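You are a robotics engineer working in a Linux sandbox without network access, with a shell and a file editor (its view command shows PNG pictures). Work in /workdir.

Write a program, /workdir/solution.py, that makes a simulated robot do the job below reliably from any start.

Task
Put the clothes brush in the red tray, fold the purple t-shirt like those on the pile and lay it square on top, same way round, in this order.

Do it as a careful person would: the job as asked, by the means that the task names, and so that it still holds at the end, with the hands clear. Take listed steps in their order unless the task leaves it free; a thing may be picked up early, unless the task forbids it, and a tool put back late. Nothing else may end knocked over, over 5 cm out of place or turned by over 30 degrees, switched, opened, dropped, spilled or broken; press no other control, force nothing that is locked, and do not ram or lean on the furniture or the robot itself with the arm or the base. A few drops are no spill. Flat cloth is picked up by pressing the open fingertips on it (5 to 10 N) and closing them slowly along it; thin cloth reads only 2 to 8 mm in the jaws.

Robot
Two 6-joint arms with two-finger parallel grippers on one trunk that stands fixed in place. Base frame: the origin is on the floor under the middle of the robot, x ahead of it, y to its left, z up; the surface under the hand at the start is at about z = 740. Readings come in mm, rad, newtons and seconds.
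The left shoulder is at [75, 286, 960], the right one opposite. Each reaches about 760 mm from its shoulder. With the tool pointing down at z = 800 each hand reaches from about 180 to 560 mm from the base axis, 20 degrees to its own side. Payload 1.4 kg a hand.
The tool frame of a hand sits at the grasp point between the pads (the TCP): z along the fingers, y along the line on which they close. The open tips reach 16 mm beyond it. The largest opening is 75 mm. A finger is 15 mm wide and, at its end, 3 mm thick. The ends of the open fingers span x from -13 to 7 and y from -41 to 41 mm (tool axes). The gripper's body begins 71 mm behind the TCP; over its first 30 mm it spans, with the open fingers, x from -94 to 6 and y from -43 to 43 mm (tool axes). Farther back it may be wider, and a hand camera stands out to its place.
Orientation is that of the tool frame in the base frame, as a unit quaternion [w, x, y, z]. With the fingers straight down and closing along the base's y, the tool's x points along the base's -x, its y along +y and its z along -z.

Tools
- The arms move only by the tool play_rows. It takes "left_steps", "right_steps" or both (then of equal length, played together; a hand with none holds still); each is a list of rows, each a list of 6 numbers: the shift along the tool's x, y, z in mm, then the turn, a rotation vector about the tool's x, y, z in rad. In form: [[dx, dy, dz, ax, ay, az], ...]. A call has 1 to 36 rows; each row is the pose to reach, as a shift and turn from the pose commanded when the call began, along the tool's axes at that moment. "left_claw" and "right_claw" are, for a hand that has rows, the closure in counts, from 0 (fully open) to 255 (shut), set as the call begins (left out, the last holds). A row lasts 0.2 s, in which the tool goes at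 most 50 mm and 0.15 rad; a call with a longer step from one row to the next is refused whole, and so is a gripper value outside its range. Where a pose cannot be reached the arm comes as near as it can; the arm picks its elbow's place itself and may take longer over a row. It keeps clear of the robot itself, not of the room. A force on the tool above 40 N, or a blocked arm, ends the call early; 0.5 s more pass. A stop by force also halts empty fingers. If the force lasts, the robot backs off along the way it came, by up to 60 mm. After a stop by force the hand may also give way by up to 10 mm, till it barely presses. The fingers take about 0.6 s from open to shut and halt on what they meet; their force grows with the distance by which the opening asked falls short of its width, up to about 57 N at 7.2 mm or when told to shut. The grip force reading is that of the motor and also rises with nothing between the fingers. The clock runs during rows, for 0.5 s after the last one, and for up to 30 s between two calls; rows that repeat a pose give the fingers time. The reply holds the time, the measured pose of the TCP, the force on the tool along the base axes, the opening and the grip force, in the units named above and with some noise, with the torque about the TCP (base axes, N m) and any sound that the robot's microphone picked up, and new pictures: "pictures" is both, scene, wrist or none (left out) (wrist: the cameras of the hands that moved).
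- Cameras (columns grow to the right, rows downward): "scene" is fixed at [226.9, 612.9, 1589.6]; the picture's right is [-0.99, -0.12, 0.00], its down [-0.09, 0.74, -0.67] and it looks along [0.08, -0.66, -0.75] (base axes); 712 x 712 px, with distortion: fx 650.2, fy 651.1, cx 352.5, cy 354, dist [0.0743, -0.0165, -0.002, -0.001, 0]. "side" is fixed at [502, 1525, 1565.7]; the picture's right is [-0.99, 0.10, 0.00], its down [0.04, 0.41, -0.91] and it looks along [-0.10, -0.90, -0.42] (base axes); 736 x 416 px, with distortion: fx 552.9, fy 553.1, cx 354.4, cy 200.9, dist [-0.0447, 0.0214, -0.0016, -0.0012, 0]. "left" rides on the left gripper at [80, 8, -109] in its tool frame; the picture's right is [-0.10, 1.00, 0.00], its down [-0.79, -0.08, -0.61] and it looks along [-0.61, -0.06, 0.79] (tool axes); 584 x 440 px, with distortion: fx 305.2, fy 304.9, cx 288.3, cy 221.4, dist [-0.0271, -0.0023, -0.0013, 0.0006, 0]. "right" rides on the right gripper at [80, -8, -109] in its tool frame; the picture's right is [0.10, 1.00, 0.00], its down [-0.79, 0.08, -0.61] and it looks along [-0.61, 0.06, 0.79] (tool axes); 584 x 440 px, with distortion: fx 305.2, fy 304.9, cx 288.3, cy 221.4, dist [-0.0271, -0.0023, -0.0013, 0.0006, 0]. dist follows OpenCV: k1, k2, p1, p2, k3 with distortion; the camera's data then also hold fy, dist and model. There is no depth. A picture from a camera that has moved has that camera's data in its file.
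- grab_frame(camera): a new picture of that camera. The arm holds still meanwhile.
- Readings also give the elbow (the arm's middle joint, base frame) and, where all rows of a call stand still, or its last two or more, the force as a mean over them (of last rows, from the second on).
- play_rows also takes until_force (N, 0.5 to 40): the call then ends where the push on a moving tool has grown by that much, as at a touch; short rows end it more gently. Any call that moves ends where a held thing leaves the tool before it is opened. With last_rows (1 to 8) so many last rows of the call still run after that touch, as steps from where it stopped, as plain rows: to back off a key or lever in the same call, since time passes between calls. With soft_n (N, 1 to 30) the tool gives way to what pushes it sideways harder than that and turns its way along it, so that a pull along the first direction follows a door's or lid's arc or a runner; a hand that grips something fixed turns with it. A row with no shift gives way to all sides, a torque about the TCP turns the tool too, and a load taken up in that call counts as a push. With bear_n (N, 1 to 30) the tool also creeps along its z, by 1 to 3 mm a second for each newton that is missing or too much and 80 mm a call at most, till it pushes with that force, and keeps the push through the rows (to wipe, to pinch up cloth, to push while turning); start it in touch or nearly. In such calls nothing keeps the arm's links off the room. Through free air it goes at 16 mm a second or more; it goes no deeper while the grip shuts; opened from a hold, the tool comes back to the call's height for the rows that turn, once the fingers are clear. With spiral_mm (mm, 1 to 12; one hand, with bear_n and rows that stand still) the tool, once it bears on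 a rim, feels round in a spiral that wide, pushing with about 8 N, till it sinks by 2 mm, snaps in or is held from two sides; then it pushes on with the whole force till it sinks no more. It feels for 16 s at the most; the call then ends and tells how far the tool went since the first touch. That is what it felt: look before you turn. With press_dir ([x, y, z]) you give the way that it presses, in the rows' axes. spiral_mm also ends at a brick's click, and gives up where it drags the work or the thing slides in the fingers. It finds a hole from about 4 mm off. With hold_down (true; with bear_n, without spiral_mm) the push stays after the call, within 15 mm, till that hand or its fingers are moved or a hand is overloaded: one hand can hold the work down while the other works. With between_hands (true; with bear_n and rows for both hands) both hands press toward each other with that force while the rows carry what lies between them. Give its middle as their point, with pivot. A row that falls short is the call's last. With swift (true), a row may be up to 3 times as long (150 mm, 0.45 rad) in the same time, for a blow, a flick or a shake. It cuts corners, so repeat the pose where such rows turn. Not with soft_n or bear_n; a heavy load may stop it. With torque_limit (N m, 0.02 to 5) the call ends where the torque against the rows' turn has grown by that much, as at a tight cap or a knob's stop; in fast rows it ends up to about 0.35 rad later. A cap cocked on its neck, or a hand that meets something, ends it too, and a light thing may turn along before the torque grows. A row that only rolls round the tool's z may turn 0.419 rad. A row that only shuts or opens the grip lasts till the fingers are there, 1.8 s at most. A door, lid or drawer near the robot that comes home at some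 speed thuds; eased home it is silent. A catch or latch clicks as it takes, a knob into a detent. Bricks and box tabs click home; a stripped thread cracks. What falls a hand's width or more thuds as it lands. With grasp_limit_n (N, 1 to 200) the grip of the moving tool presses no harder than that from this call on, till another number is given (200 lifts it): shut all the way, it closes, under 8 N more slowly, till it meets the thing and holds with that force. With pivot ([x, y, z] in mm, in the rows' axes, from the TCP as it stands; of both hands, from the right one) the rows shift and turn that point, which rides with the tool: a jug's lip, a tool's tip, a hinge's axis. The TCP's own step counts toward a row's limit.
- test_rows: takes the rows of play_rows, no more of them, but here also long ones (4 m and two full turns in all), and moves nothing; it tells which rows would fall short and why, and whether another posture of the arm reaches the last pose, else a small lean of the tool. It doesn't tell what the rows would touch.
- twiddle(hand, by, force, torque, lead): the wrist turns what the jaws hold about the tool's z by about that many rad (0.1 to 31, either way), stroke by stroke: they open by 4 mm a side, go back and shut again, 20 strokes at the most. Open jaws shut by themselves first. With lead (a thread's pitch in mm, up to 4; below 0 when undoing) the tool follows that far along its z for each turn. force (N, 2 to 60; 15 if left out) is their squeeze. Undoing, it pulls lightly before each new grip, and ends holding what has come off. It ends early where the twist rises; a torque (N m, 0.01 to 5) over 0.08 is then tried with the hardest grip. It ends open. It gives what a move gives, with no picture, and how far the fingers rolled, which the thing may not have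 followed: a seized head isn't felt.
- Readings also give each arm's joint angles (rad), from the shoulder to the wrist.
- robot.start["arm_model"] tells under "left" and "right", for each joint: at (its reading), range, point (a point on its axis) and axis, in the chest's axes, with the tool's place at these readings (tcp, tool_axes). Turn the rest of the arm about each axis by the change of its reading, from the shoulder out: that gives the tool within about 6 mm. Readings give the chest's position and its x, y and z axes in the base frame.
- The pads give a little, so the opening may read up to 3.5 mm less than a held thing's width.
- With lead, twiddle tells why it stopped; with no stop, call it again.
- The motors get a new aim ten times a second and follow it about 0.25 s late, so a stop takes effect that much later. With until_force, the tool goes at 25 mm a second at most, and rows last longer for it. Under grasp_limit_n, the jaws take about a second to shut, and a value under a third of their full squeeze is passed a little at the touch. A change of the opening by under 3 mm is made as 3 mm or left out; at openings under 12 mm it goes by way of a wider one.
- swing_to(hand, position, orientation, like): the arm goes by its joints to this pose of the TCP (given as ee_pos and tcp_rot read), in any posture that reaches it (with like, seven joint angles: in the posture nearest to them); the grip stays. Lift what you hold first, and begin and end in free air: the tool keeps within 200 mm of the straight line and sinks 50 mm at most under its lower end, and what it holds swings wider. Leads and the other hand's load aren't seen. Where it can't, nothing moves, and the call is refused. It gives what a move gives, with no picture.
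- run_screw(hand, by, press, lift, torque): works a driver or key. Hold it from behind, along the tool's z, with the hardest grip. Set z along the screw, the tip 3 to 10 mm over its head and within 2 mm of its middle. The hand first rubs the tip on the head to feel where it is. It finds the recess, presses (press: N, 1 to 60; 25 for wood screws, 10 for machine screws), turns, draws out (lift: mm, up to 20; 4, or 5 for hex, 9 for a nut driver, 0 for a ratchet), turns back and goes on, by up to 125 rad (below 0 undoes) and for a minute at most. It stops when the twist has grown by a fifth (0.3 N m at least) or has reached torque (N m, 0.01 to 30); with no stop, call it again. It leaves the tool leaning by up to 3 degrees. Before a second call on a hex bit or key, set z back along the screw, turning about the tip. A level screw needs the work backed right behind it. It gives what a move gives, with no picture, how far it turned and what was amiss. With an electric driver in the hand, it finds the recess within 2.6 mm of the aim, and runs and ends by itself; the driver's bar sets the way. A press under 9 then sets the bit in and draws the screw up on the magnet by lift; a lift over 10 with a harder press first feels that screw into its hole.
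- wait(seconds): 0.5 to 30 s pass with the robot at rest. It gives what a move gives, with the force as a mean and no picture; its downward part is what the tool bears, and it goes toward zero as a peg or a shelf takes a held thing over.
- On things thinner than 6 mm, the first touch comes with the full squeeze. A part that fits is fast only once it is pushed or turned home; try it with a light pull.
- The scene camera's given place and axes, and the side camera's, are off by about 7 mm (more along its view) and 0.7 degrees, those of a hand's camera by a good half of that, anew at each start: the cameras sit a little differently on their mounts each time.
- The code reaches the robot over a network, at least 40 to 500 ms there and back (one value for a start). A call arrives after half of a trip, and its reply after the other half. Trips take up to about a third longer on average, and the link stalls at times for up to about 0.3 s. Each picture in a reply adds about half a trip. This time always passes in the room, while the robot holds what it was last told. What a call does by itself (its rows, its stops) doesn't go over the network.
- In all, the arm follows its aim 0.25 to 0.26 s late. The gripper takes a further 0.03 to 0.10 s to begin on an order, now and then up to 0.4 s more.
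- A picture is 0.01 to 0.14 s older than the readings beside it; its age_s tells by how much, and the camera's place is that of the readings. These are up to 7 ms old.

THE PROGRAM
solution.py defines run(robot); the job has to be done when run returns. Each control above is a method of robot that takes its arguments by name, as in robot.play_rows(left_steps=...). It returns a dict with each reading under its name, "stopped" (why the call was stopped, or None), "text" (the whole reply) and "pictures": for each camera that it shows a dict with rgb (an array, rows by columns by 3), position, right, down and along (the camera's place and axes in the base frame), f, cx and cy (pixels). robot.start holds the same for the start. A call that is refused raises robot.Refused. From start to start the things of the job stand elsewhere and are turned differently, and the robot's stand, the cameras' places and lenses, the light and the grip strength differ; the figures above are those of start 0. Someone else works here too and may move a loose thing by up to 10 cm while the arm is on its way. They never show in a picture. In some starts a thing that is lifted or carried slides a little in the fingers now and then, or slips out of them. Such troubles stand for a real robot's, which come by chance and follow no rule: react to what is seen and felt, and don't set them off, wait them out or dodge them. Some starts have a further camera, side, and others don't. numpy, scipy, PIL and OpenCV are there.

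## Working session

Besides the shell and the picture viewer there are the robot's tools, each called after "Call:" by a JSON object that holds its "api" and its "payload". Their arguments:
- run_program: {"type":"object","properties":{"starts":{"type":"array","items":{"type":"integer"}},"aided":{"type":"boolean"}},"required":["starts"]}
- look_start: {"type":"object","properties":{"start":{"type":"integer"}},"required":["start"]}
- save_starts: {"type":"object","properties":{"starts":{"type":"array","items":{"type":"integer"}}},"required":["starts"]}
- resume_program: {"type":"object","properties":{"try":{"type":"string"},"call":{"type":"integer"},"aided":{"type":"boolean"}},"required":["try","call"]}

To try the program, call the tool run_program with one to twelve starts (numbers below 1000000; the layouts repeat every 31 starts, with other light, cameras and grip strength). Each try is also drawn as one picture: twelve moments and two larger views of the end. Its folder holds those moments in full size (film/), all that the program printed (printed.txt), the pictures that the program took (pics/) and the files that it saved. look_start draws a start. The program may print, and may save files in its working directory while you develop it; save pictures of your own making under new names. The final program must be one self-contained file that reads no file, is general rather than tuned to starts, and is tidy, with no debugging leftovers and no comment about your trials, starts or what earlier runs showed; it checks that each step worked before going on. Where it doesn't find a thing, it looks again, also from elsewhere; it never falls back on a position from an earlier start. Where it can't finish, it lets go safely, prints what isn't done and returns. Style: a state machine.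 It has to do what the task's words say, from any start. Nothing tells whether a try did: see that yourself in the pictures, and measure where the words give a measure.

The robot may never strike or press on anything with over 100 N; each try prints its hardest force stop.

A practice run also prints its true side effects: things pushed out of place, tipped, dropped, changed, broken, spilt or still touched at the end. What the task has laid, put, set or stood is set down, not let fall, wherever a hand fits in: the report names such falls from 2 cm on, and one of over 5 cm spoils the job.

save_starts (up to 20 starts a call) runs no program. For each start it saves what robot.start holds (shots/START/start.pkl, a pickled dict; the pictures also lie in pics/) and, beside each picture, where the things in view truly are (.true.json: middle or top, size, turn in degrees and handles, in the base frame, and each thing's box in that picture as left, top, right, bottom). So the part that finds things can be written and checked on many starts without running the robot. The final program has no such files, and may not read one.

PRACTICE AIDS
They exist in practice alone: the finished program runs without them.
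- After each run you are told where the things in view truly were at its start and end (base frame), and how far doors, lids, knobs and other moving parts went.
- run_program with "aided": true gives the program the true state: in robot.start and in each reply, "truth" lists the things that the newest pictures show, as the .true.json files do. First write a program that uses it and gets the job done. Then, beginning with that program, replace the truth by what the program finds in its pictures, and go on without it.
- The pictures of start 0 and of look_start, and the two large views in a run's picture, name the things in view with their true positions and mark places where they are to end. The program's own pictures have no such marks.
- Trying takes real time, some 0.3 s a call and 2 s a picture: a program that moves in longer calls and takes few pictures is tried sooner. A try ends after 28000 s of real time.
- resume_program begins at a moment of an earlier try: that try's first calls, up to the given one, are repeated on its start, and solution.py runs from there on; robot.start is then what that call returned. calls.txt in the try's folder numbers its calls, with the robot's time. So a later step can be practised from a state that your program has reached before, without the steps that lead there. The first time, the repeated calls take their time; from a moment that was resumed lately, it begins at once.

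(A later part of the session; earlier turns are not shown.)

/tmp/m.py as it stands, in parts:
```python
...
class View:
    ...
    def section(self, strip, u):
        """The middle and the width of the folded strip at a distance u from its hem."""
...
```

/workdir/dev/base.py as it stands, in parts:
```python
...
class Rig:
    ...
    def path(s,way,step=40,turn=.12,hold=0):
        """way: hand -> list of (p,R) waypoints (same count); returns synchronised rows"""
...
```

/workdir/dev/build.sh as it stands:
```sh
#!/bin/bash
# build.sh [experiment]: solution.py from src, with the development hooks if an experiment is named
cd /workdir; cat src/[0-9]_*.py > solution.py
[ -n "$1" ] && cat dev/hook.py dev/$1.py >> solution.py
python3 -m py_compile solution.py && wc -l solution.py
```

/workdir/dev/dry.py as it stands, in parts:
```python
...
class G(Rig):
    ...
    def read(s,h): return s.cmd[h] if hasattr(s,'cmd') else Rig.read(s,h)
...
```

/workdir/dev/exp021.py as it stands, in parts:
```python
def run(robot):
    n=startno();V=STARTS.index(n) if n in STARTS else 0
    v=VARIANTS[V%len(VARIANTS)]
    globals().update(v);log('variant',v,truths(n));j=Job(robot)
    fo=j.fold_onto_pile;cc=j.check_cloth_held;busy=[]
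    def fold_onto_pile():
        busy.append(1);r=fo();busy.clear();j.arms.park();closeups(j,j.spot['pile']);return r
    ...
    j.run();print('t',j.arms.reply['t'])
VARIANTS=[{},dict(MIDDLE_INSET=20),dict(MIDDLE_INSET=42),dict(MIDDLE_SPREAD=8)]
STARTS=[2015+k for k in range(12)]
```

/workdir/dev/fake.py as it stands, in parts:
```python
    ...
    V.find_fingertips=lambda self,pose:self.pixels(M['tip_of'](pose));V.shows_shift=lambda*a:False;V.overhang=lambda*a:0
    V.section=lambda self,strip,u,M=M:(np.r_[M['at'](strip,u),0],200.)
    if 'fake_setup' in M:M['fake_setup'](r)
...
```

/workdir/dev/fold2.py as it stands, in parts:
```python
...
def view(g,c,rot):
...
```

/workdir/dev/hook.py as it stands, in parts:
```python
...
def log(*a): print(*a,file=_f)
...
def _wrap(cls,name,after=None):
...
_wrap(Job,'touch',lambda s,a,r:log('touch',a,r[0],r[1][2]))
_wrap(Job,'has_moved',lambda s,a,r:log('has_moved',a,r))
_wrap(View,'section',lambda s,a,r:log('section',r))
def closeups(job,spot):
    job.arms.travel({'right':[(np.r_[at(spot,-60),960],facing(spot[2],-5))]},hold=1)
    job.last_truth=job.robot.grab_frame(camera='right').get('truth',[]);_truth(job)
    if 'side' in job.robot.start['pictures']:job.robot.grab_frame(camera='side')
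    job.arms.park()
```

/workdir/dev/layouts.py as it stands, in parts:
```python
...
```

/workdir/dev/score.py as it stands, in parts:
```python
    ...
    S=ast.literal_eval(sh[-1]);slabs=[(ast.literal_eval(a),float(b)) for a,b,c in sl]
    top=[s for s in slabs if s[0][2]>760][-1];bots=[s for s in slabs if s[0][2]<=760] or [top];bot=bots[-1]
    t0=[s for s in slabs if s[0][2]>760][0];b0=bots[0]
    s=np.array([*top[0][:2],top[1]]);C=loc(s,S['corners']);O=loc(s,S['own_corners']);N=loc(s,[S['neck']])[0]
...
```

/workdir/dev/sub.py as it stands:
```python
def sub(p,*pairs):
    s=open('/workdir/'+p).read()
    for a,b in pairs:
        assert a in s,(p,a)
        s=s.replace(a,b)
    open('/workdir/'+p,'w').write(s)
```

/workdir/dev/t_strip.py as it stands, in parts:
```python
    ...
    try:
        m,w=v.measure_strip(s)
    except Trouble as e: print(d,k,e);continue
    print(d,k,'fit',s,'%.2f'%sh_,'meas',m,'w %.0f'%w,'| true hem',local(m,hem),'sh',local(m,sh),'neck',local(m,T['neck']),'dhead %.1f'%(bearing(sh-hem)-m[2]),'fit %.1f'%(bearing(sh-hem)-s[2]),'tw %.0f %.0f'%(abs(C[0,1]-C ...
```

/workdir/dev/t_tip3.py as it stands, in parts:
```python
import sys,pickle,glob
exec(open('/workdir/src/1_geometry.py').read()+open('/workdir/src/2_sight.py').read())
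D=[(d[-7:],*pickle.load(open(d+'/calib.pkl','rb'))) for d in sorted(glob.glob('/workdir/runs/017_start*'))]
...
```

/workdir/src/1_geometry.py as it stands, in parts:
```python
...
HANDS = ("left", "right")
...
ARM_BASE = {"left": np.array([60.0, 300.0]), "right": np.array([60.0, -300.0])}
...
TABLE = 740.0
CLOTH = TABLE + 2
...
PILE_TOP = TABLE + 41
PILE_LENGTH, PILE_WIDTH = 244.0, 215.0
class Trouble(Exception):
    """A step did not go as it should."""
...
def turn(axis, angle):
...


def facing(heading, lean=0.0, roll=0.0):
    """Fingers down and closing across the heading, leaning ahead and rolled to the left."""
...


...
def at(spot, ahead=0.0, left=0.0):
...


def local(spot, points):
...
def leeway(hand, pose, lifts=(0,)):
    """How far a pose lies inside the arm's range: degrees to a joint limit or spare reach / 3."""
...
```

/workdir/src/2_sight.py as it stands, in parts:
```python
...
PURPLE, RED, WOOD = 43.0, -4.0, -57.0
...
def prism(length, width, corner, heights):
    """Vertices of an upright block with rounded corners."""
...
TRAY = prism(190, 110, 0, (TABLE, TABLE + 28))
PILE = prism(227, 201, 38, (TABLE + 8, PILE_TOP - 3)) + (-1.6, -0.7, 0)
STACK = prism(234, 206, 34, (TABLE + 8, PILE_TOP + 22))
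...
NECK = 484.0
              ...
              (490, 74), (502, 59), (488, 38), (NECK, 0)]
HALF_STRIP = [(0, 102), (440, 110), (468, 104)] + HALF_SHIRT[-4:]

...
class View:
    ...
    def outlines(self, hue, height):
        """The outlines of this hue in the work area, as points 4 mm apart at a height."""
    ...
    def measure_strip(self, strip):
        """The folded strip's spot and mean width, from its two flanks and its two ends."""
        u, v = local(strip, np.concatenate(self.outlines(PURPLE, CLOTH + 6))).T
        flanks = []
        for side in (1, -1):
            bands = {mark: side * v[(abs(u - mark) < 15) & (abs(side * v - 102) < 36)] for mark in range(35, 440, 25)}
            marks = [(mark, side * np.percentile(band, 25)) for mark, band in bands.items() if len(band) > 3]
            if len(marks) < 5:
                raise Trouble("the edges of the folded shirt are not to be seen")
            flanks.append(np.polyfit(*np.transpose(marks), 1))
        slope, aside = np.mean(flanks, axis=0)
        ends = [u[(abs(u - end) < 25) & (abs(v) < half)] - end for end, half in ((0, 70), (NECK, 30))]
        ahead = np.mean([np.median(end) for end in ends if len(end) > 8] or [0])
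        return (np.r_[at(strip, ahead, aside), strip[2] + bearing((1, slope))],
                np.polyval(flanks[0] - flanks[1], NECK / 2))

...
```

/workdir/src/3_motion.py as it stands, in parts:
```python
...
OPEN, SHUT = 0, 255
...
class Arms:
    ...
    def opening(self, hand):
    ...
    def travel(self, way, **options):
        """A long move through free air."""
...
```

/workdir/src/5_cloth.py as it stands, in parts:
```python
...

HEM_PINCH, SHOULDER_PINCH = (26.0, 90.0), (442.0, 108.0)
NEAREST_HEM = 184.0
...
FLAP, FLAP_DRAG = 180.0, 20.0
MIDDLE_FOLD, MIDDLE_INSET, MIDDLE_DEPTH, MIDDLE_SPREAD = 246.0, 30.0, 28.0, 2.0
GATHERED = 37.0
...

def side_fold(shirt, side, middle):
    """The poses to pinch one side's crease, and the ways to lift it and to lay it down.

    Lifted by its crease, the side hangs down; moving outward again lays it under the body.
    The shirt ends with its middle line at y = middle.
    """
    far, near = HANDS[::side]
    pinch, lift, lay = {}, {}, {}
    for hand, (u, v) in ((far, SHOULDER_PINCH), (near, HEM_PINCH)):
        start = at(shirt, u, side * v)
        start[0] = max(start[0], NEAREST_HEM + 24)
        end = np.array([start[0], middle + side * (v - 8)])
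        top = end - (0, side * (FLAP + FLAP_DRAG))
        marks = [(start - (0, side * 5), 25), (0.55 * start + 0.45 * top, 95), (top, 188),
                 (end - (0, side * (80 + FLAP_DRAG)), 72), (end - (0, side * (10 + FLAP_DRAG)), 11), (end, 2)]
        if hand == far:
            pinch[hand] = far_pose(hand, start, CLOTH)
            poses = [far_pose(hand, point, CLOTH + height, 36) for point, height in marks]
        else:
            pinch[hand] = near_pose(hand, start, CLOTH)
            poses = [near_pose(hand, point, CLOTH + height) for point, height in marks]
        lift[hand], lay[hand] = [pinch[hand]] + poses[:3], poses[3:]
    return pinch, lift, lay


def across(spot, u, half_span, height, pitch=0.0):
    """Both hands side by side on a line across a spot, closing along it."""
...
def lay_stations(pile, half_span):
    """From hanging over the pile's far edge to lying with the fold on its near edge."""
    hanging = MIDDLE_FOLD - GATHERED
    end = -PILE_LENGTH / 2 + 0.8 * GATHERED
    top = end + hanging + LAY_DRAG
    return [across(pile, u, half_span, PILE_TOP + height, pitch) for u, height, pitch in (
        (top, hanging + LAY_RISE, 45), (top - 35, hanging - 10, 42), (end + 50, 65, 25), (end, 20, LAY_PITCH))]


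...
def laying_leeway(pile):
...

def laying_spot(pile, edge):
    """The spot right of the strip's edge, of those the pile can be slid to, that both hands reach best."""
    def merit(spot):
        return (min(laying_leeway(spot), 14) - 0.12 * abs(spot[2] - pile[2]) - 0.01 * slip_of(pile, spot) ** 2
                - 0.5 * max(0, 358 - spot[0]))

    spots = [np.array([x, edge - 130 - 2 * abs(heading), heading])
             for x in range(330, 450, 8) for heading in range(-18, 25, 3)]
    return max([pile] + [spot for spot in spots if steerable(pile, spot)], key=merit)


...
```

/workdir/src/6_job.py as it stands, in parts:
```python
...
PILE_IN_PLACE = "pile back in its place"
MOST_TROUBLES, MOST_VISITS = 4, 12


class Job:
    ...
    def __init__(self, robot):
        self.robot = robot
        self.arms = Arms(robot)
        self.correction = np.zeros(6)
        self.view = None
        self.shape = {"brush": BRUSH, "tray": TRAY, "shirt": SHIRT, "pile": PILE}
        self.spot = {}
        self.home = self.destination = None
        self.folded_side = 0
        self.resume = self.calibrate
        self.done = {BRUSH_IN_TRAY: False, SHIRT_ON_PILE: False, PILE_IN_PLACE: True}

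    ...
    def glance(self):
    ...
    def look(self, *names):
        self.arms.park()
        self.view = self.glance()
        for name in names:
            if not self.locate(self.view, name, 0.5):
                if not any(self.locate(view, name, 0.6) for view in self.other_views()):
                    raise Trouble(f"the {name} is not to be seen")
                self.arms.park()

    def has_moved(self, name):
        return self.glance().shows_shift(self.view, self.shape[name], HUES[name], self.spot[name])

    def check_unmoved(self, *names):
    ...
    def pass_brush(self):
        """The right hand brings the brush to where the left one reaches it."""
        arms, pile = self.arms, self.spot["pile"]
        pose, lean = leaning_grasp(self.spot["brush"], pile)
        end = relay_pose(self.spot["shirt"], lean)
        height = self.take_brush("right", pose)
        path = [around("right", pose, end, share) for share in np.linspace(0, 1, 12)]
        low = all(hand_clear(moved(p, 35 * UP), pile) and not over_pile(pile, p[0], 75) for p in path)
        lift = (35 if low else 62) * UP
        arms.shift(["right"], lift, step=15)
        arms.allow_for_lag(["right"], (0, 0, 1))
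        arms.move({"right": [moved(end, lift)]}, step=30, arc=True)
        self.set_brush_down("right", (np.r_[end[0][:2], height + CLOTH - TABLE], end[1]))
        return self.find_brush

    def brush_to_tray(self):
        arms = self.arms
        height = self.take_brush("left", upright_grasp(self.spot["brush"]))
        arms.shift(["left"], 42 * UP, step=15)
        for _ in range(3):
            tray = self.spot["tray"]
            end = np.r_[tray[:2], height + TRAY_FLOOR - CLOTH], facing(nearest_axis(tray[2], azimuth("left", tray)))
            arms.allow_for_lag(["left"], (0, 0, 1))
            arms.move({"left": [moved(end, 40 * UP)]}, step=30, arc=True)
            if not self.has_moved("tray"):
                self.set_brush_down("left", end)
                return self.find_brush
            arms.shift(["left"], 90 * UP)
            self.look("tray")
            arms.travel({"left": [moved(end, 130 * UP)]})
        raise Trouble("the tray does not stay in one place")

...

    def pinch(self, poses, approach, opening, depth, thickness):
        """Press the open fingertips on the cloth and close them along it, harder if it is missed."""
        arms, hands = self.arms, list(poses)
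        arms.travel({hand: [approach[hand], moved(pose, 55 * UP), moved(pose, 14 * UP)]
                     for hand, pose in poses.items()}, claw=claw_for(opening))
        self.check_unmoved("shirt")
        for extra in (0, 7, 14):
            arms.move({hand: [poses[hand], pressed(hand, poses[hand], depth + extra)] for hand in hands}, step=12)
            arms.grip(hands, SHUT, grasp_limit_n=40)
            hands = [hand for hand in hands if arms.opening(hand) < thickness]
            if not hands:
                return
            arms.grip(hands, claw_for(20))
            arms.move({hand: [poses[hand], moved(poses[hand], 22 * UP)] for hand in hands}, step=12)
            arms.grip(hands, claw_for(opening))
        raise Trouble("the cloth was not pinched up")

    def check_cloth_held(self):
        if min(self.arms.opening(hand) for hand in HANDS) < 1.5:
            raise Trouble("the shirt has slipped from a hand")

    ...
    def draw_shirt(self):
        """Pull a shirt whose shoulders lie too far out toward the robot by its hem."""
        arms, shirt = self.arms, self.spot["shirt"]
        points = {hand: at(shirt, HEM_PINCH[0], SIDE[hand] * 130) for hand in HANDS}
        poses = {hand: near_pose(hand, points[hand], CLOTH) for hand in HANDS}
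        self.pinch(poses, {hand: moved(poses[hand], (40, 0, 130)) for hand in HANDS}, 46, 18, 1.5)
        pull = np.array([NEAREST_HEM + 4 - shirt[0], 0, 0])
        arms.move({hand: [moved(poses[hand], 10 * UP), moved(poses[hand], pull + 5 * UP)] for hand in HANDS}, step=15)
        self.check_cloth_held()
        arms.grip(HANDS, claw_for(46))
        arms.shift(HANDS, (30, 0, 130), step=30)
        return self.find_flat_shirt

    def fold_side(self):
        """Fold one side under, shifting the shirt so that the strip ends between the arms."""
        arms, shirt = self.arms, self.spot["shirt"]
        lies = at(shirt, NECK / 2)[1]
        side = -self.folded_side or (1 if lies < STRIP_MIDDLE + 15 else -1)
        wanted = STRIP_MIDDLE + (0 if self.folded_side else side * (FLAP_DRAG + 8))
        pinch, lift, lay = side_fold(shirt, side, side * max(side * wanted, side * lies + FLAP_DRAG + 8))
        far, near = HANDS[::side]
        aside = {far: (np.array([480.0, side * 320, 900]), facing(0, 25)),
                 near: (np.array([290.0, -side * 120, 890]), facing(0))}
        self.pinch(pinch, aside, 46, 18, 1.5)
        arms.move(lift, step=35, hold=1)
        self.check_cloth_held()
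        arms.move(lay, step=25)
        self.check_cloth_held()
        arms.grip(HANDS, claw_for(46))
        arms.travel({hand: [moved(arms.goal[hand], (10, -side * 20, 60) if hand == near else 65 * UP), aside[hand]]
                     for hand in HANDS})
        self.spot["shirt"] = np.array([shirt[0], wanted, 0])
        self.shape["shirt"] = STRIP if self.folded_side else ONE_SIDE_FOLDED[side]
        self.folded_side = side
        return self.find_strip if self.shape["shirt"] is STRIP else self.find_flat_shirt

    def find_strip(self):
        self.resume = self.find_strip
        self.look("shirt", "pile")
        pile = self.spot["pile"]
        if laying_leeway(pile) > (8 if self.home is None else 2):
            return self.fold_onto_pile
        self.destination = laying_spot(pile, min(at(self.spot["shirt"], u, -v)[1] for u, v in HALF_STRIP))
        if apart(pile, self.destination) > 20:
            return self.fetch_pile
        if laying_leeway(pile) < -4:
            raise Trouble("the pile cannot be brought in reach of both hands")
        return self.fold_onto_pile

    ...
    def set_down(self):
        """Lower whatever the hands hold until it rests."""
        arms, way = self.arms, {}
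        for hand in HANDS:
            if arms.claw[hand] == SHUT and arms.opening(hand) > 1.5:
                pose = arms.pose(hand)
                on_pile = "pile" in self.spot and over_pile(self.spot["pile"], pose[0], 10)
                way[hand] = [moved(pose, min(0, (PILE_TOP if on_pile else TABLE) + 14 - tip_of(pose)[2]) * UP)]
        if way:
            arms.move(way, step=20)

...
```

```bash
cd /workdir; grep -l 'has_moved.*True' runs/*/log.txt; python3 - <<'E'
import sys,re;sys.path.insert(0,'dev')
from sub import sub
sub('src/2_sight.py',('''        u, v = local(strip, np.concatenate(self.outlines(PURPLE, CLOTH + 6))).T
''','''        edge = np.concatenate(self.outlines(PURPLE, CLOTH) or [np.zeros((0, 2))])
        half_thickness = 4 + np.clip(local(strip, edge)[:, :1], 0, NECK) / 60
        u, v = local(strip, edge + (self.eye[:2] - edge) * half_thickness / (self.eye[2] - CLOTH)).T
'''),('''                raise Trouble("the edges of the folded shirt are not to be seen")
''','''                return strip, STRIP_WIDTH
'''),
('HALF_STRIP = [(0, 102), (440, 110), (468, 104)]','STRIP_WIDTH = 210.0\nHALF_STRIP = [(0, STRIP_WIDTH / 2), (440, STRIP_WIDTH / 2), (470, 100)]'),
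('PILE = prism(227, 201, 38, (TABLE + 8, PILE_TOP - 3)) + (-1.6, -0.7, 0)','PILE = prism(227, 201, 38, (TABLE + 8, PILE_TOP - 3)) @ turn("z", 1.5) + (-1.6, -0.7, 0)'))
sub('src/5_cloth.py',('(26.0, 90.0), (442.0, 108.0)','(26.0, 92.0), (442.0, 101.0)'),('246.0, 30.0, 28.0, 2.0','241.0, 36.0, 28.0, 4.0'),
('    end = -PILE_LENGTH / 2 + 0.8 * GATHERED','    end = -PILE_LENGTH / 2 + 0.6 * GATHERED'),
('''def laying_spot(pile, edge):
    """The spot right of the strip's edge, of those''','''def laying_spot(pile, strip):
    """The spot right of the strip, of those'''),
('''    spots = [np.array([x, edge - 130 - 2 * abs(heading), heading])''','''    beside = min(at(strip, u, -(STRIP_WIDTH + PILE_WIDTH) / 2 - 28)[1] for u in (50, 320))
    spots = [np.array([x, beside - 2 * abs(heading), heading])'''))
sub('src/6_job.py',('''        pile = self.spot["pile"]
        if laying_leeway(pile) > (8''','''        self.spot["shirt"], self.strip_width = self.view.measure_strip(self.spot["shirt"])
        pile = self.spot["pile"]
        if laying_leeway(pile) > (8'''),
('laying_spot(pile, min(at(self.spot["shirt"], u, -v)[1] for u, v in HALF_STRIP))','laying_spot(pile, self.spot["shirt"])'),
('''        arms, pile = self.arms, self.spot["pile"]
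        middle, width = self.view.section(self.spot["shirt"], MIDDLE_FOLD)
        poses = across(middle, 0, width / 2 - MIDDLE_INSET, CLOTH + 4)
        self.pinch(poses, across(middle, 10, 150, CLOTH + 140), 75, MIDDLE_DEPTH, 5.2)
        half_span = width / 2 - MIDDLE_INSET + MIDDLE_SPREAD
''','''        arms, pile, strip = self.arms, self.spot["pile"], self.spot["shirt"]
        middle = np.r_[at(strip, MIDDLE_FOLD), strip[2]]
        poses = across(middle, 0, self.strip_width / 2 - MIDDLE_INSET, CLOTH + 4)
        self.pinch(poses, across(middle, 10, 150, CLOTH + 140), 75, MIDDLE_DEPTH, ("shirt", "pile"))
        half_span = self.strip_width / 2 - MIDDLE_INSET + MIDDLE_SPREAD
'''),
('def pinch(self, poses, approach, opening, depth, thickness):','def pinch(self, poses, approach, opening, depth, watched=("shirt",)):'),
('''        self.check_unmoved("shirt")
        for extra''','''        self.check_unmoved(*watched)
        for extra'''),('arms.opening(hand) < thickness','arms.opening(hand) < THINNEST'),(', 46, 18, 1.5)',', 46, 18)'),
('for hand in HANDS) < 1.5','for hand in HANDS) < THINNEST'),('arms.opening(hand) > 1.5','arms.opening(hand) > THINNEST'),
('MOST_TROUBLES, MOST_VISITS = 4, 12','MOST_TROUBLES, MOST_VISITS = 4, 12\nTHINNEST = 1.5'),
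('        self.folded_side = 0\n','        self.folded_side, self.strip_width = 0, STRIP_WIDTH\n'),
('''        for name in names:
            if self.has_moved(name):
                raise''','''        view = self.glance()
        for name in names:
            if self.has_moved(view, name):
                raise'''),
('''    def has_moved(self, name):
        return self.glance().shows_shift''','''    def has_moved(self, view, name):
        return view.shows_shift'''),('self.has_moved("tray")','self.has_moved(self.glance(), "tray")'))
sub('dev/hook.py',("_wrap(View,'section',lambda s,a,r:log('section',r))","_wrap(View,'measure_strip',lambda s,a,r:log('measure',r))"),("log('has_moved',a,r)","log('has_moved',a[1:],r)"))
sub('dev/fake.py',("V.section=lambda self,strip,u,M=M:(np.r_[M['at'](strip,u),0],200.)","V.measure_strip=lambda self,strip:(strip,210.)"))
sub('dev/t_strip.py',("    try:\n        m,w=v.measure_strip(s)\n    except Trouble as e: print(d,k,e);continue\n","    m,w=v.measure_strip(s)\n"))
sub('dev/score.py',("top=[s for s in slabs if s[0][2]>760][-1];","top=([s for s in slabs if s[0][2]>760] or slabs)[-1];"),("t0=[s for s in slabs if s[0][2]>760][0]","t0=([s for s in slabs if s[0][2]>760] or slabs)[0]"))
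E
python3 dev/t_strip.py 021 | grep ' 1 fit' | cut -c1-200
```

```text
021_start2016 1 fit [182.2   8.7  -1.2] 0.86 meas [181.3  16.   -0.8] w 213 | true hem [6.2 1.6] sh [461.1   7.7] neck [473.7   4.4] dhead 0.8 fit 1.2 tw 197 191
021_start2017 1 fit [187.5  27.5  -1.2] 0.96 meas [187.1  30.3   0. ] w 218 | true hem [4.4 0.6] sh [455.9  -1.5] neck [478.9 -15.5] dhead -0.3 fit 0.9 tw 214 220
021_start2018 1 fit [186.2  27.6  -1.6] 0.96 meas [188.3  28.7  -0.5] w 219 | true hem [ 4.2 -3.1] sh [455.7   0.3] neck [476.8 -11.5] dhead 0.4 fit 1.5 tw 221 228
021_start2019 1 fit [192.3  45.   -2.2] 0.96 meas [186.9  42.   -2.8] w 210 | true hem [ 6.3 -2.7] sh [466.1   2.5] neck [484.8  -2.6] dhead 0.6 fit 0.1 tw 196 210
021_start2020 1 fit [175.8  17.6  -1.9] 0.87 meas [178.1  24.6  -1.5] w 210 | true hem [ 7.5 -4.9] sh [472.7 -23. ] neck [480.7  15.2] dhead -2.2 fit -1.9 tw 187 188
021_start2021 1 fit [190.3  24.8  -2.6] 0.80 meas [189.1  26.5   0.3] w 221 | true hem [5.9 0.4] sh [456.5   1.9] neck [481.9 -12.3] dhead 0.2 fit 3.1 tw 200 226
021_start2022 1 fit [187.2  15.2   2.1] 0.73 meas [185.4  20.8  -1.2] w 218 | true hem [11.3 -8.1] sh [450.8  -2.8] neck [476.4  14.2] dhead 0.7 fit -2.6 tw 195 227
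021_start2023 1 fit [184.5   8.7  -1.3] 0.97 meas [189.5  17.2  -1.2] w 212 | true hem [3.5 0.4] sh [459.1  -2.9] neck [476.6   0.5] dhead -0.4 fit -0.2 tw 199 210
021_start2024 1 fit [194.4   3.8   2.5] 0.99 meas [190.3   4.1   1. ] w 217 | true hem [7.3 4.8] sh [481.5 -17.6] neck [482.    9.9] dhead -2.7 fit -4.3 tw 204 169
021_start2025 1 fit [194.7  32.4  -1.5] 0.96 meas [197.3  34.6  -1.2] w 207 | true hem [  4.  -10.5] sh [473.   16.7] neck [476.1 -12.7] dhead 3.3 fit 3.7 tw 208 177
021_start2026 1 fit [191.9  10.1   0.3] 0.82 meas [192.2  16.3   1.3] w 212 | true hem [0.4 3.2] sh [457.4  -2. ] neck [478.8  -2.5] dhead -0.7 fit 0.4 tw 185 220
```

```bash
cd /workdir; python3 - <<'E'
import sys,re;sys.path.insert(0,'dev')
from sub import sub
sub('src/5_cloth.py',('(26.0, 92.0), (442.0, 101.0)','(26.0, 91.0), (442.0, 102.0)\nCREASE_ROLL = 9.0'),
('def side_fold(shirt, side, middle):','def side_fold(shirt, side, middle, first):'),
('''    The shirt ends with its middle line at y = middle.
''','''    The shirt ends with its middle line at y = middle. The first crease is made farther in,
    since the second fold rolls it outward.
'''),
('''        start = at(shirt, u, side * v)
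''','''        v += -CREASE_ROLL if first else CREASE_ROLL
        start = at(shirt, u, side * v)
'''))
sub('src/6_job.py',('''        pinch, lift, lay = side_fold(shirt, side, side * max(side * wanted, side * lies + FLAP_DRAG + 8))
''','''        middle = side * max(side * wanted, side * lies + FLAP_DRAG + 8)
        pinch, lift, lay = side_fold(shirt, side, middle, not self.folded_side)
'''))
sub('dev/hook.py',("job.arms.travel({'right':[(np.r_[at(spot,-60),960],facing(spot[2],-5))]},hold=1)","job.arms.travel({'right':[(np.r_[at(spot,-20),1090],facing(spot[2],-7))]},hold=1,claw=OPEN)"))
open('dev/exp022.py','w').write(open('dev/exp021.py').read().split('VARIANTS=')[0]+'VARIANTS=[{}]\nSTARTS=[]\n')
E
dev/build.sh exp022; python3 dev/fake.py 2>&1 | cut -c1-170 | grep -v '^[0-9]* Done.$' | grep -v '^t ' | head -50
```

```text
1246 solution.py
      take_brush right not clear [ 534. -461.  807.] pile [ 428. -477.   -6.]
      grip right not clear [ 534. -461.  807.] pile [ 428. -477.   -6.]
      closeups right leeway [-36.2, 366.0, -221.0, 1088.0]
      park right leeway [-23.2, 370.0, -266.0, 1074.0]
      closeups right leeway [-27.7, 350.0, -226.0, 1088.0]
      park right leeway [-20.0, 355.0, -268.0, 1074.0]
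      closeups right leeway [-29.0, 350.0, -221.0, 1090.0]
      park right leeway [-20.8, 356.0, -264.0, 1076.0]
      closeups right leeway [-28.9, 350.0, -221.0, 1090.0]
      park right leeway [-20.8, 356.0, -264.0, 1076.0]
      closeups right leeway [-27.9, 350.0, -220.0, 1088.0]
      park right leeway [-20.0, 356.0, -264.0, 1073.0]
      closeups right leeway [-38.2, 366.0, -228.0, 1090.0]
      park right leeway [-23.8, 370.0, -273.0, 1076.0]
      closeups right leeway [-27.9, 350.0, -220.0, 1088.0]
      park right leeway [-20.0, 356.0, -264.0, 1073.0]
      closeups right leeway [-26.8, 342.0, -228.0, 1090.0]
      park right leeway [-19.0, 348.0, -274.0, 1075.0]
      closeups right leeway [-34.6, 366.0, -229.0, 1087.0]
      park right leeway [-22.8, 370.0, -273.0, 1073.0]
      closeups right leeway [-26.5, 342.0, -228.0, 1089.0]
      park right leeway [-18.8, 348.0, -273.0, 1074.0]
      closeups right leeway [-29.0, 350.0, -221.0, 1090.0]
      park right leeway [-20.8, 356.0, -264.0, 1076.0]
      closeups right leeway [-36.1, 366.0, -221.0, 1088.0]
      park right leeway [-23.2, 370.0, -266.0, 1074.0]
      closeups right leeway [-26.8, 342.0, -228.0, 1090.0]
      park right leeway [-19.0, 348.0, -274.0, 1075.0]
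      closeups right leeway [-28.2, 350.0, -221.0, 1088.0]
      park right leeway [-20.3, 356.0, -264.0, 1074.0]
      closeups right leeway [-30.3, 358.0, -227.0, 1088.0]
      park right leeway [-21.3, 362.0, -271.0, 1073.0]
      closeups right leeway [-34.0, 366.0, -227.0, 1087.0]
      park right leeway [-22.5, 370.0, -272.0, 1073.0]
      closeups right leeway [-25.9, 342.0, -227.0, 1088.0]
      park right leeway [-18.3, 348.0, -273.0, 1072.0]
      closeups right leeway [-27.6, 350.0, -220.0, 1087.0]
      park right leeway [-19.8, 356.0, -264.0, 1073.0]
      closeups right leeway [-34.6, 366.0, -220.0, 1087.0]
      park right leeway [-22.6, 371.0, -266.0, 1073.0]
      closeups right leeway [-34.0, 366.0, -227.0, 1087.0]
      park right leeway [-22.5, 370.0, -272.0, 1073.0]
      closeups right leeway [-34.8, 366.0, -228.0, 1088.0]
      park right leeway [-22.8, 370.0, -273.0, 1073.0]
      closeups right leeway [-26.8, 342.0, -228.0, 1090.0]
      park right leeway [-19.0, 348.0, -273.0, 1075.0]
      closeups right leeway [-30.5, 358.0, -220.0, 1088.0]
      park right leeway [-21.3, 363.0, -265.0, 1073.0]
      closeups right leeway [-25.6, 342.0, -227.0, 1087.0]
      park right leeway [-18.1, 348.0, -273.0, 1071.0]
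```

```bash
cd /workdir; cat > /tmp/t.py <<'E'
import glob,numpy as np
exec(''.join(open(f).read() for f in sorted(glob.glob('src/[0-9]_*.py'))))
for L in (-5,0,5,10,15,25): print(L,[round(leeway('right',(np.array([310,-222,z]),facing(0,L)))) for z in (960,980,1000,1020,1040,1060,1080)])
for hand in HANDS:
  for heading in (-15,15):
    base = np.r_[ARM_BASE[hand], heading];print(leeway(hand,(np.r_[at(base, 300), 1040], facing(heading, 15))))
E
python3 /tmp/t.py
```

```text
-5 [12, 8, 3, -2, -6, -12, -17]
0 [17, 12, 8, 3, -2, -7, -12]
5 [21, 17, 12, 8, 3, -2, -7]
10 [26, 21, 17, 12, 8, 3, -2]
15 [30, 26, 21, 17, 12, 8, 3]
25 [40, 35, 30, 26, 22, 17, 13]
13.010967189647417
13.010967189647417
13.010967189647417
13.010967189647417
```

```bash
cd /workdir; sed -i 's/np.r_\[at(spot,-20),1090\],facing(spot\[2\],-7)/np.r_[at(spot,-52),982],facing(spot[2],-5)/' dev/hook.py; dev/build.sh exp022; python3 dev/fake.py 2>&1 | cut -c1-170 | grep -v '^[0-9]* Done.$' | grep -v '^t ' | head -30
```

```text
1246 solution.py
      take_brush right not clear [ 534. -461.  807.] pile [ 428. -477.   -6.]
      grip right not clear [ 534. -461.  807.] pile [ 428. -477.   -6.]
      pinch right guard [23.0, 164.0, 100.0, 863.0]
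      grip right guard [23.0, 164.0, 100.0, 863.0]
```

Call:
{"api": "run_program", "payload": {"starts": [2027,2028,2029,2030,2031,2032,2033,2034,2035,2036,2037,2038], "aided": true}}

```text
start 2027: the program ran to its end; ended at 234 s after 107 calls; force stops 0; side effects: none; picture: runs/022_start2027/film.png
truly, at the start (base frame, mm): clothes brush middle [601.0, -399.0, 757.0], turned 115.0 degrees; red tray top [315.0, 295.0, 744.0], turned -90.0 degrees; purple t-shirt middle [444.0, -40.0, 742.0], its own corners (two of the hem, then the upper outer ends) [[184.0, 142.0, 742.0], [184.0, -222.0, 743.0], [571.0, -315.0, 743.0], [571.0, 234.0, 743.0]], the middle of its top edge [668.0, -40.0, 742.0], 100% lying open; red tray middle [315.0, 295.0, 754.0], turned -90.0 degrees; folded purple t-shirt middle [360.0, -474.0, 771.0], turned -73.0 degrees; folded purple t-shirt middle [358.0, -465.0, 750.0], turned -75.0 degrees
truly, at the end (base frame, mm): clothes brush middle [317.0, 280.0, 761.0], turned 98.0 degrees; red tray top [315.0, 295.0, 744.0], turned -90.0 degrees; purple t-shirt middle [374.0, -478.0, 791.0], its own corners (two of the hem, then the upper outer ends) [[466.0, -341.0, 779.0], [500.0, -555.0, 765.0], [429.0, -472.0, 796.0], [433.0, -469.0, 788.0]], the middle of its top edge [489.0, -440.0, 781.0], 31% lying open; folded purple t-shirt middle [371.0, -465.0, 771.0], turned -74.0 degrees; folded purple t-shirt middle [373.0, -464.0, 750.0], turned -77.0 degrees; red tray middle [315.0, 295.0, 754.0], turned -90.0 degrees
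Done.
t 233.3

start 2028: the program ran to its end; ended at 192 s after 103 calls; force stops 0; side effects: none; picture: runs/022_start2028/film.png
truly, at the start (base frame, mm): clothes brush middle [619.0, -464.0, 757.0], turned 71.0 degrees; red tray top [315.0, 295.0, 744.0], turned -90.0 degrees; purple t-shirt middle [444.0, -40.0, 742.0], its own corners (two of the hem, then the upper outer ends) [[184.0, 142.0, 742.0], [184.0, -222.0, 743.0], [571.0, -315.0, 743.0], [571.0, 234.0, 743.0]], the middle of its top edge [668.0, -40.0, 742.0], 100% lying open; folded purple t-shirt middle [355.0, -415.0, 771.0], turned -99.0 degrees; folded purple t-shirt middle [353.0, -419.0, 750.0], turned -102.0 degrees; red tray middle [315.0, 295.0, 754.0], turned -90.0 degrees
truly, at the end (base frame, mm): clothes brush middle [316.0, 298.0, 761.0], turned 91.0 degrees; red tray top [315.0, 295.0, 744.0], turned -90.0 degrees; purple t-shirt middle [354.0, -408.0, 792.0], its own corners (two of the hem, then the upper outer ends) [[479.0, -363.0, 786.0], [436.0, -501.0, 798.0], [406.0, -441.0, 789.0], [429.0, -405.0, 788.0]], the middle of its top edge [472.0, -421.0, 784.0], 31% lying open; folded purple t-shirt middle [365.0, -410.0, 771.0], turned -98.0 degrees; folded purple t-shirt middle [362.0, -419.0, 750.0], turned -100.0 degrees; red tray middle [315.0, 295.0, 754.0], turned -90.0 degrees
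Done.
t 191.4

start 2029: the program ran to its end; ended at 197 s after 105 calls; force stops 1, the hardest at 40 N; side effects: none; picture: runs/022_start2029/film.png
truly, at the start (base frame, mm): clothes brush middle [697.0, -366.0, 757.0], turned 121.0 degrees; red tray top [315.0, 395.0, 744.0], turned -90.0 degrees; purple t-shirt middle [444.0, 60.0, 742.0], its own corners (two of the hem, then the upper outer ends) [[184.0, 242.0, 742.0], [184.0, -122.0, 743.0], [571.0, -215.0, 743.0], [571.0, 334.0, 743.0]], the middle of its top edge [668.0, 60.0, 742.0], 100% lying open; folded purple t-shirt middle [385.0, -374.0, 771.0], turned -88.0 degrees; folded purple t-shirt middle [382.0, -370.0, 750.0], turned -91.0 degrees; red tray middle [315.0, 395.0, 754.0], turned -90.0 degrees
truly, at the end (base frame, mm): clothes brush middle [314.0, 394.0, 761.0], turned 84.0 degrees; red tray top [315.0, 395.0, 744.0], turned -90.0 degrees; purple t-shirt middle [387.0, -379.0, 796.0], its own corners (two of the hem, then the upper outer ends) [[505.0, -311.0, 790.0], [483.0, -404.0, 791.0], [442.0, -365.0, 792.0], [455.0, -375.0, 799.0]], the middle of its top edge [511.0, -393.0, 780.0], 29% lying open; red tray middle [315.0, 395.0, 754.0], turned -90.0 degrees; folded purple t-shirt middle [389.0, -373.0, 771.0], turned -93.0 degrees; folded purple t-shirt middle [385.0, -367.0, 750.0], turned -93.0 degrees
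return_pile: the move was stopped: stopped in row 1 (right hand): the force on the tool passed its limit at 40 N (the readings are from after the stop); the commanded pose is now the measured one
Done.
t 196.6

start 2030: the program ran to its end; ended at 239 s after 124 calls; force stops 0; side effects: none; picture: runs/022_start2030/film.png
truly, at the start (base frame, mm): clothes brush middle [650.0, -396.0, 757.0], turned 75.0 degrees; red tray top [365.0, 395.0, 744.0], turned -90.0 degrees; purple t-shirt middle [494.0, 60.0, 742.0], its own corners (two of the hem, then the upper outer ends) [[234.0, 242.0, 742.0], [234.0, -122.0, 743.0], [621.0, -215.0, 743.0], [621.0, 334.0, 743.0]], the middle of its top edge [718.0, 60.0, 742.0], 100% lying open; folded purple t-shirt middle [389.0, -318.0, 771.0], turned -85.0 degrees; folded purple t-shirt middle [390.0, -311.0, 750.0], turned -88.0 degrees; red tray middle [365.0, 395.0, 754.0], turned -90.0 degrees
truly, at the end (base frame, mm): clothes brush middle [360.0, 398.0, 761.0], turned 90.0 degrees; red tray top [365.0, 395.0, 744.0], turned -90.0 degrees; purple t-shirt middle [383.0, -296.0, 793.0], its own corners (two of the hem, then the upper outer ends) [[487.0, -202.0, 785.0], [491.0, -332.0, 786.0], [446.0, -289.0, 787.0], [445.0, -264.0, 787.0]], the middle of its top edge [507.0, -300.0, 782.0], 30% lying open; red tray middle [365.0, 395.0, 754.0], turned -90.0 degrees; folded purple t-shirt middle [388.0, -311.0, 771.0], turned -86.0 degrees; folded purple t-shirt middle [389.0, -305.0, 750.0], turned -87.0 degrees
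pass_brush: the move was stopped: stopped in row 5 (right hand): the held thing left the tool; the commanded pose is now the measured one
while letting go: the move was stopped: stopped in row 1 (right hand): the held thing left the tool; the commanded pose is now the measured one
Done.
t 239.0

start 2031: the program ran to its end; ended at 193 s after 104 calls; force stops 0; side effects: none; picture: runs/022_start2031/film.png
truly, at the start (base frame, mm): clothes brush middle [710.0, -322.0, 757.0], turned -150.0 degrees; red tray top [315.0, 345.0, 744.0], turned -90.0 degrees; purple t-shirt middle [444.0, 10.0, 742.0], its own corners (two of the hem, then the upper outer ends) [[184.0, 192.0, 742.0], [184.0, -172.0, 743.0], [571.0, -265.0, 743.0], [571.0, 284.0, 743.0]], the middle of its top edge [668.0, 10.0, 742.0], 100% lying open; folded purple t-shirt middle [336.0, -396.0, 771.0], turned -85.0 degrees; folded purple t-shirt middle [336.0, -390.0, 750.0], turned -88.0 degrees; red tray middle [315.0, 345.0, 754.0], turned -90.0 degrees
truly, at the end (base frame, mm): clothes brush middle [309.0, 343.0, 761.0], turned -95.0 degrees; red tray top [315.0, 345.0, 744.0], turned -90.0 degrees; purple t-shirt middle [362.0, -377.0, 794.0], its own corners (two of the hem, then the upper outer ends) [[465.0, -288.0, 776.0], [445.0, -407.0, 799.0], [418.0, -355.0, 793.0], [440.0, -374.0, 787.0]], the middle of its top edge [481.0, -372.0, 771.0], 29% lying open; red tray middle [315.0, 345.0, 754.0], turned -90.0 degrees; folded purple t-shirt middle [354.0, -383.0, 771.0], turned -84.0 degrees; folded purple t-shirt middle [355.0, -382.0, 750.0], turned -87.0 degrees
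Done.
t 192.3

start 2032: the program ran to its end; ended at 197 s after 104 calls; force stops 0; side effects: none; picture: runs/022_start2032/film.png
truly, at the start (base frame, mm): clothes brush middle [638.0, -383.0, 757.0], turned 32.0 degrees; red tray top [315.0, 345.0, 744.0], turned -90.0 degrees; purple t-shirt middle [444.0, 10.0, 742.0], its own corners (two of the hem, then the upper outer ends) [[184.0, 192.0, 742.0], [184.0, -172.0, 743.0], [571.0, -265.0, 743.0], [571.0, 284.0, 743.0]], the middle of its top edge [668.0, 10.0, 742.0], 100% lying open; folded purple t-shirt middle [351.0, -434.0, 771.0], turned -100.0 degrees; folded purple t-shirt middle [349.0, -437.0, 750.0], turned -102.0 degrees; red tray middle [315.0, 345.0, 754.0], turned -90.0 degrees
truly, at the end (base frame, mm): clothes brush middle [312.0, 358.0, 761.0], turned 87.0 degrees; red tray top [315.0, 345.0, 744.0], turned -90.0 degrees; purple t-shirt middle [331.0, -409.0, 794.0], its own corners (two of the hem, then the upper outer ends) [[462.0, -344.0, 762.0], [356.0, -509.0, 794.0], [373.0, -491.0, 791.0], [404.0, -405.0, 792.0]], the middle of its top edge [455.0, -453.0, 785.0], 33% lying open; folded purple t-shirt middle [330.0, -414.0, 771.0], turned -109.0 degrees; folded purple t-shirt middle [331.0, -401.0, 750.0], turned -108.0 degrees; red tray middle [315.0, 345.0, 754.0], turned -90.0 degrees
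Done.
t 196.5

start 2033: the program ran to its end; ended at 201 s after 103 calls; force stops 0; side effects: none; picture: runs/022_start2033/film.png
truly, at the start (base frame, mm): clothes brush middle [696.0, -335.0, 757.0], turned 80.0 degrees; red tray top [315.0, 345.0, 744.0], turned -90.0 degrees; purple t-shirt middle [444.0, 10.0, 742.0], its own corners (two of the hem, then the upper outer ends) [[184.0, 192.0, 742.0], [184.0, -172.0, 743.0], [571.0, -265.0, 743.0], [571.0, 284.0, 743.0]], the middle of its top edge [668.0, 10.0, 742.0], 100% lying open; folded purple t-shirt middle [385.0, -429.0, 771.0], turned -92.0 degrees; folded purple t-shirt middle [382.0, -428.0, 750.0], turned -94.0 degrees; red tray middle [315.0, 345.0, 754.0], turned -90.0 degrees
truly, at the end (base frame, mm): clothes brush middle [316.0, 342.0, 761.0], turned 92.0 degrees; red tray top [315.0, 345.0, 744.0], turned -90.0 degrees; purple t-shirt middle [375.0, -419.0, 793.0], its own corners (two of the hem, then the upper outer ends) [[494.0, -343.0, 786.0], [464.0, -484.0, 803.0], [435.0, -422.0, 786.0], [452.0, -394.0, 787.0]], the middle of its top edge [500.0, -429.0, 783.0], 32% lying open; red tray middle [315.0, 345.0, 754.0], turned -90.0 degrees; folded purple t-shirt middle [383.0, -425.0, 771.0], turned -93.0 degrees; folded purple t-shirt middle [381.0, -426.0, 750.0], turned -94.0 degrees
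Done.
t 201.2

start 2034: the program ran to its end; ended at 242 s after 115 calls; force stops 0; side effects: none; picture: runs/022_start2034/film.png
truly, at the start (base frame, mm): clothes brush middle [617.0, -328.0, 757.0], turned -35.0 degrees; red tray top [315.0, 395.0, 744.0], turned -90.0 degrees; purple t-shirt middle [444.0, 60.0, 742.0], its own corners (two of the hem, then the upper outer ends) [[184.0, 242.0, 742.0], [184.0, -122.0, 743.0], [571.0, -215.0, 743.0], [571.0, 334.0, 743.0]], the middle of its top edge [668.0, 60.0, 742.0], 100% lying open; folded purple t-shirt middle [406.0, -351.0, 771.0], turned -85.0 degrees; red tray middle [315.0, 395.0, 754.0], turned -90.0 degrees; folded purple t-shirt middle [406.0, -345.0, 750.0], turned -88.0 degrees
truly, at the end (base frame, mm): clothes brush middle [320.0, 396.0, 761.0], turned -92.0 degrees; red tray top [315.0, 395.0, 744.0], turned -90.0 degrees; purple t-shirt middle [395.0, -347.0, 790.0], its own corners (two of the hem, then the upper outer ends) [[462.0, -254.0, 783.0], [489.0, -379.0, 789.0], [479.0, -345.0, 797.0], [431.0, -244.0, 795.0]], the middle of its top edge [528.0, -329.0, 779.0], 34% lying open; red tray middle [315.0, 395.0, 754.0], turned -90.0 degrees; folded purple t-shirt middle [406.0, -341.0, 771.0], turned -89.0 degrees; folded purple t-shirt middle [404.0, -341.0, 750.0], turned -92.0 degrees
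Not done: shirt folded and laid square on the pile
t 241.4

start 2035: the program ran to its end; ended at 211 s after 112 calls; force stops 0; side effects: none; picture: runs/022_start2035/film.png
truly, at the start (base frame, mm): clothes brush middle [637.0, -374.0, 757.0], turned 28.0 degrees; red tray top [365.0, 395.0, 744.0], turned -90.0 degrees; purple t-shirt middle [494.0, 60.0, 742.0], its own corners (two of the hem, then the upper outer ends) [[234.0, 242.0, 742.0], [234.0, -122.0, 743.0], [621.0, -215.0, 743.0], [621.0, 334.0, 743.0]], the middle of its top edge [718.0, 60.0, 742.0], 100% lying open; folded purple t-shirt middle [424.0, -367.0, 771.0], turned -82.0 degrees; folded purple t-shirt middle [424.0, -358.0, 750.0], turned -85.0 degrees; red tray middle [365.0, 395.0, 754.0], turned -90.0 degrees
truly, at the end (base frame, mm): clothes brush middle [363.0, 387.0, 761.0], turned 91.0 degrees; red tray top [365.0, 395.0, 744.0], turned -90.0 degrees; purple t-shirt middle [398.0, -362.0, 790.0], its own corners (two of the hem, then the upper outer ends) [[526.0, -250.0, 764.0], [508.0, -414.0, 790.0], [455.0, -349.0, 786.0], [455.0, -313.0, 787.0]], the middle of its top edge [518.0, -365.0, 788.0], 31% lying open; red tray middle [365.0, 395.0, 754.0], turned -90.0 degrees; folded purple t-shirt middle [406.0, -367.0, 771.0], turned -90.0 degrees; folded purple t-shirt middle [403.0, -365.0, 750.0], turned -92.0 degrees
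Not done: shirt folded and laid square on the pile
t 210.9

start 2036: the program ran to its end; ended at 228 s after 110 calls; force stops 0; side effects: none; picture: runs/022_start2036/film.png
truly, at the start (base frame, mm): clothes brush middle [645.0, -378.0, 757.0], turned 109.0 degrees; red tray top [315.0, 345.0, 744.0], turned -90.0 degrees; purple t-shirt middle [444.0, 10.0, 742.0], its own corners (two of the hem, then the upper outer ends) [[184.0, 192.0, 742.0], [184.0, -172.0, 743.0], [571.0, -265.0, 743.0], [571.0, 284.0, 743.0]], the middle of its top edge [668.0, 10.0, 742.0], 100% lying open; folded purple t-shirt middle [323.0, -406.0, 771.0], turned -87.0 degrees; folded purple t-shirt middle [321.0, -401.0, 750.0], turned -90.0 degrees; red tray middle [315.0, 345.0, 754.0], turned -90.0 degrees
truly, at the end (base frame, mm): clothes brush middle [326.0, 360.0, 761.0], turned 89.0 degrees; red tray top [315.0, 345.0, 744.0], turned -90.0 degrees; purple t-shirt middle [358.0, -386.0, 795.0], its own corners (two of the hem, then the upper outer ends) [[446.0, -282.0, 780.0], [452.0, -452.0, 785.0], [445.0, -412.0, 789.0], [415.0, -375.0, 799.0]], the middle of its top edge [475.0, -351.0, 766.0], 31% lying open; folded purple t-shirt middle [345.0, -393.0, 771.0], turned -86.0 degrees; folded purple t-shirt middle [345.0, -393.0, 750.0], turned -89.0 degrees; red tray middle [315.0, 345.0, 754.0], turned -90.0 degrees
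Done.
t 227.6

start 2037: the program ran to its end; ended at 219 s after 119 calls; force stops 0; side effects: none; picture: runs/022_start2037/film.png
truly, at the start (base frame, mm): clothes brush middle [694.0, -274.0, 757.0], turned -179.0 degrees; red tray top [365.0, 395.0, 744.0], turned -90.0 degrees; purple t-shirt middle [494.0, 60.0, 742.0], its own corners (two of the hem, then the upper outer ends) [[234.0, 242.0, 742.0], [234.0, -122.0, 743.0], [621.0, -215.0, 743.0], [621.0, 334.0, 743.0]], the middle of its top edge [718.0, 60.0, 742.0], 100% lying open; red tray middle [365.0, 395.0, 754.0], turned -90.0 degrees; folded purple t-shirt middle [377.0, -351.0, 771.0], turned -93.0 degrees; folded purple t-shirt middle [375.0, -351.0, 750.0], turned -96.0 degrees
truly, at the end (base frame, mm): clothes brush middle [366.0, 392.0, 761.0], turned 90.0 degrees; red tray top [365.0, 395.0, 744.0], turned -90.0 degrees; purple t-shirt middle [359.0, -340.0, 791.0], its own corners (two of the hem, then the upper outer ends) [[468.0, -241.0, 776.0], [464.0, -410.0, 788.0], [422.0, -329.0, 787.0], [424.0, -265.0, 791.0]], the middle of its top edge [483.0, -359.0, 783.0], 31% lying open; red tray middle [365.0, 395.0, 754.0], turned -90.0 degrees; folded purple t-shirt middle [374.0, -345.0, 771.0], turned -96.0 degrees; folded purple t-shirt middle [372.0, -347.0, 750.0], turned -98.0 degrees
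Not done: shirt folded and laid square on the pile
t 219.3

start 2038: the program ran to its end; ended at 217 s after 104 calls; force stops 0; side effects: none; picture: runs/022_start2038/film.png
truly, at the start (base frame, mm): clothes brush middle [625.0, -340.0, 757.0], turned 141.0 degrees; red tray top [315.0, 345.0, 744.0], turned -90.0 degrees; purple t-shirt middle [444.0, 10.0, 742.0], its own corners (two of the hem, then the upper outer ends) [[184.0, 192.0, 742.0], [184.0, -172.0, 743.0], [571.0, -264.0, 743.0], [571.0, 284.0, 743.0]], the middle of its top edge [668.0, 10.0, 742.0], 100% lying open; folded purple t-shirt middle [335.0, -364.0, 771.0], turned -81.0 degrees; folded purple t-shirt middle [335.0, -354.0, 750.0], turned -83.0 degrees; red tray middle [315.0, 345.0, 754.0], turned -90.0 degrees
truly, at the end (base frame, mm): clothes brush middle [310.0, 349.0, 761.0], turned 90.0 degrees; red tray top [315.0, 345.0, 744.0], turned -90.0 degrees; purple t-shirt middle [311.0, -336.0, 791.0], its own corners (two of the hem, then the upper outer ends) [[421.0, -238.0, 764.0], [389.0, -388.0, 787.0], [356.0, -380.0, 794.0], [402.0, -316.0, 784.0]], the middle of its top edge [440.0, -322.0, 780.0], 30% lying open; folded purple t-shirt middle [319.0, -357.0, 771.0], turned -89.0 degrees; folded purple t-shirt middle [315.0, -355.0, 750.0], turned -92.0 degrees; red tray middle [315.0, 345.0, 754.0], turned -90.0 degrees
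Done.
t 216.0
```

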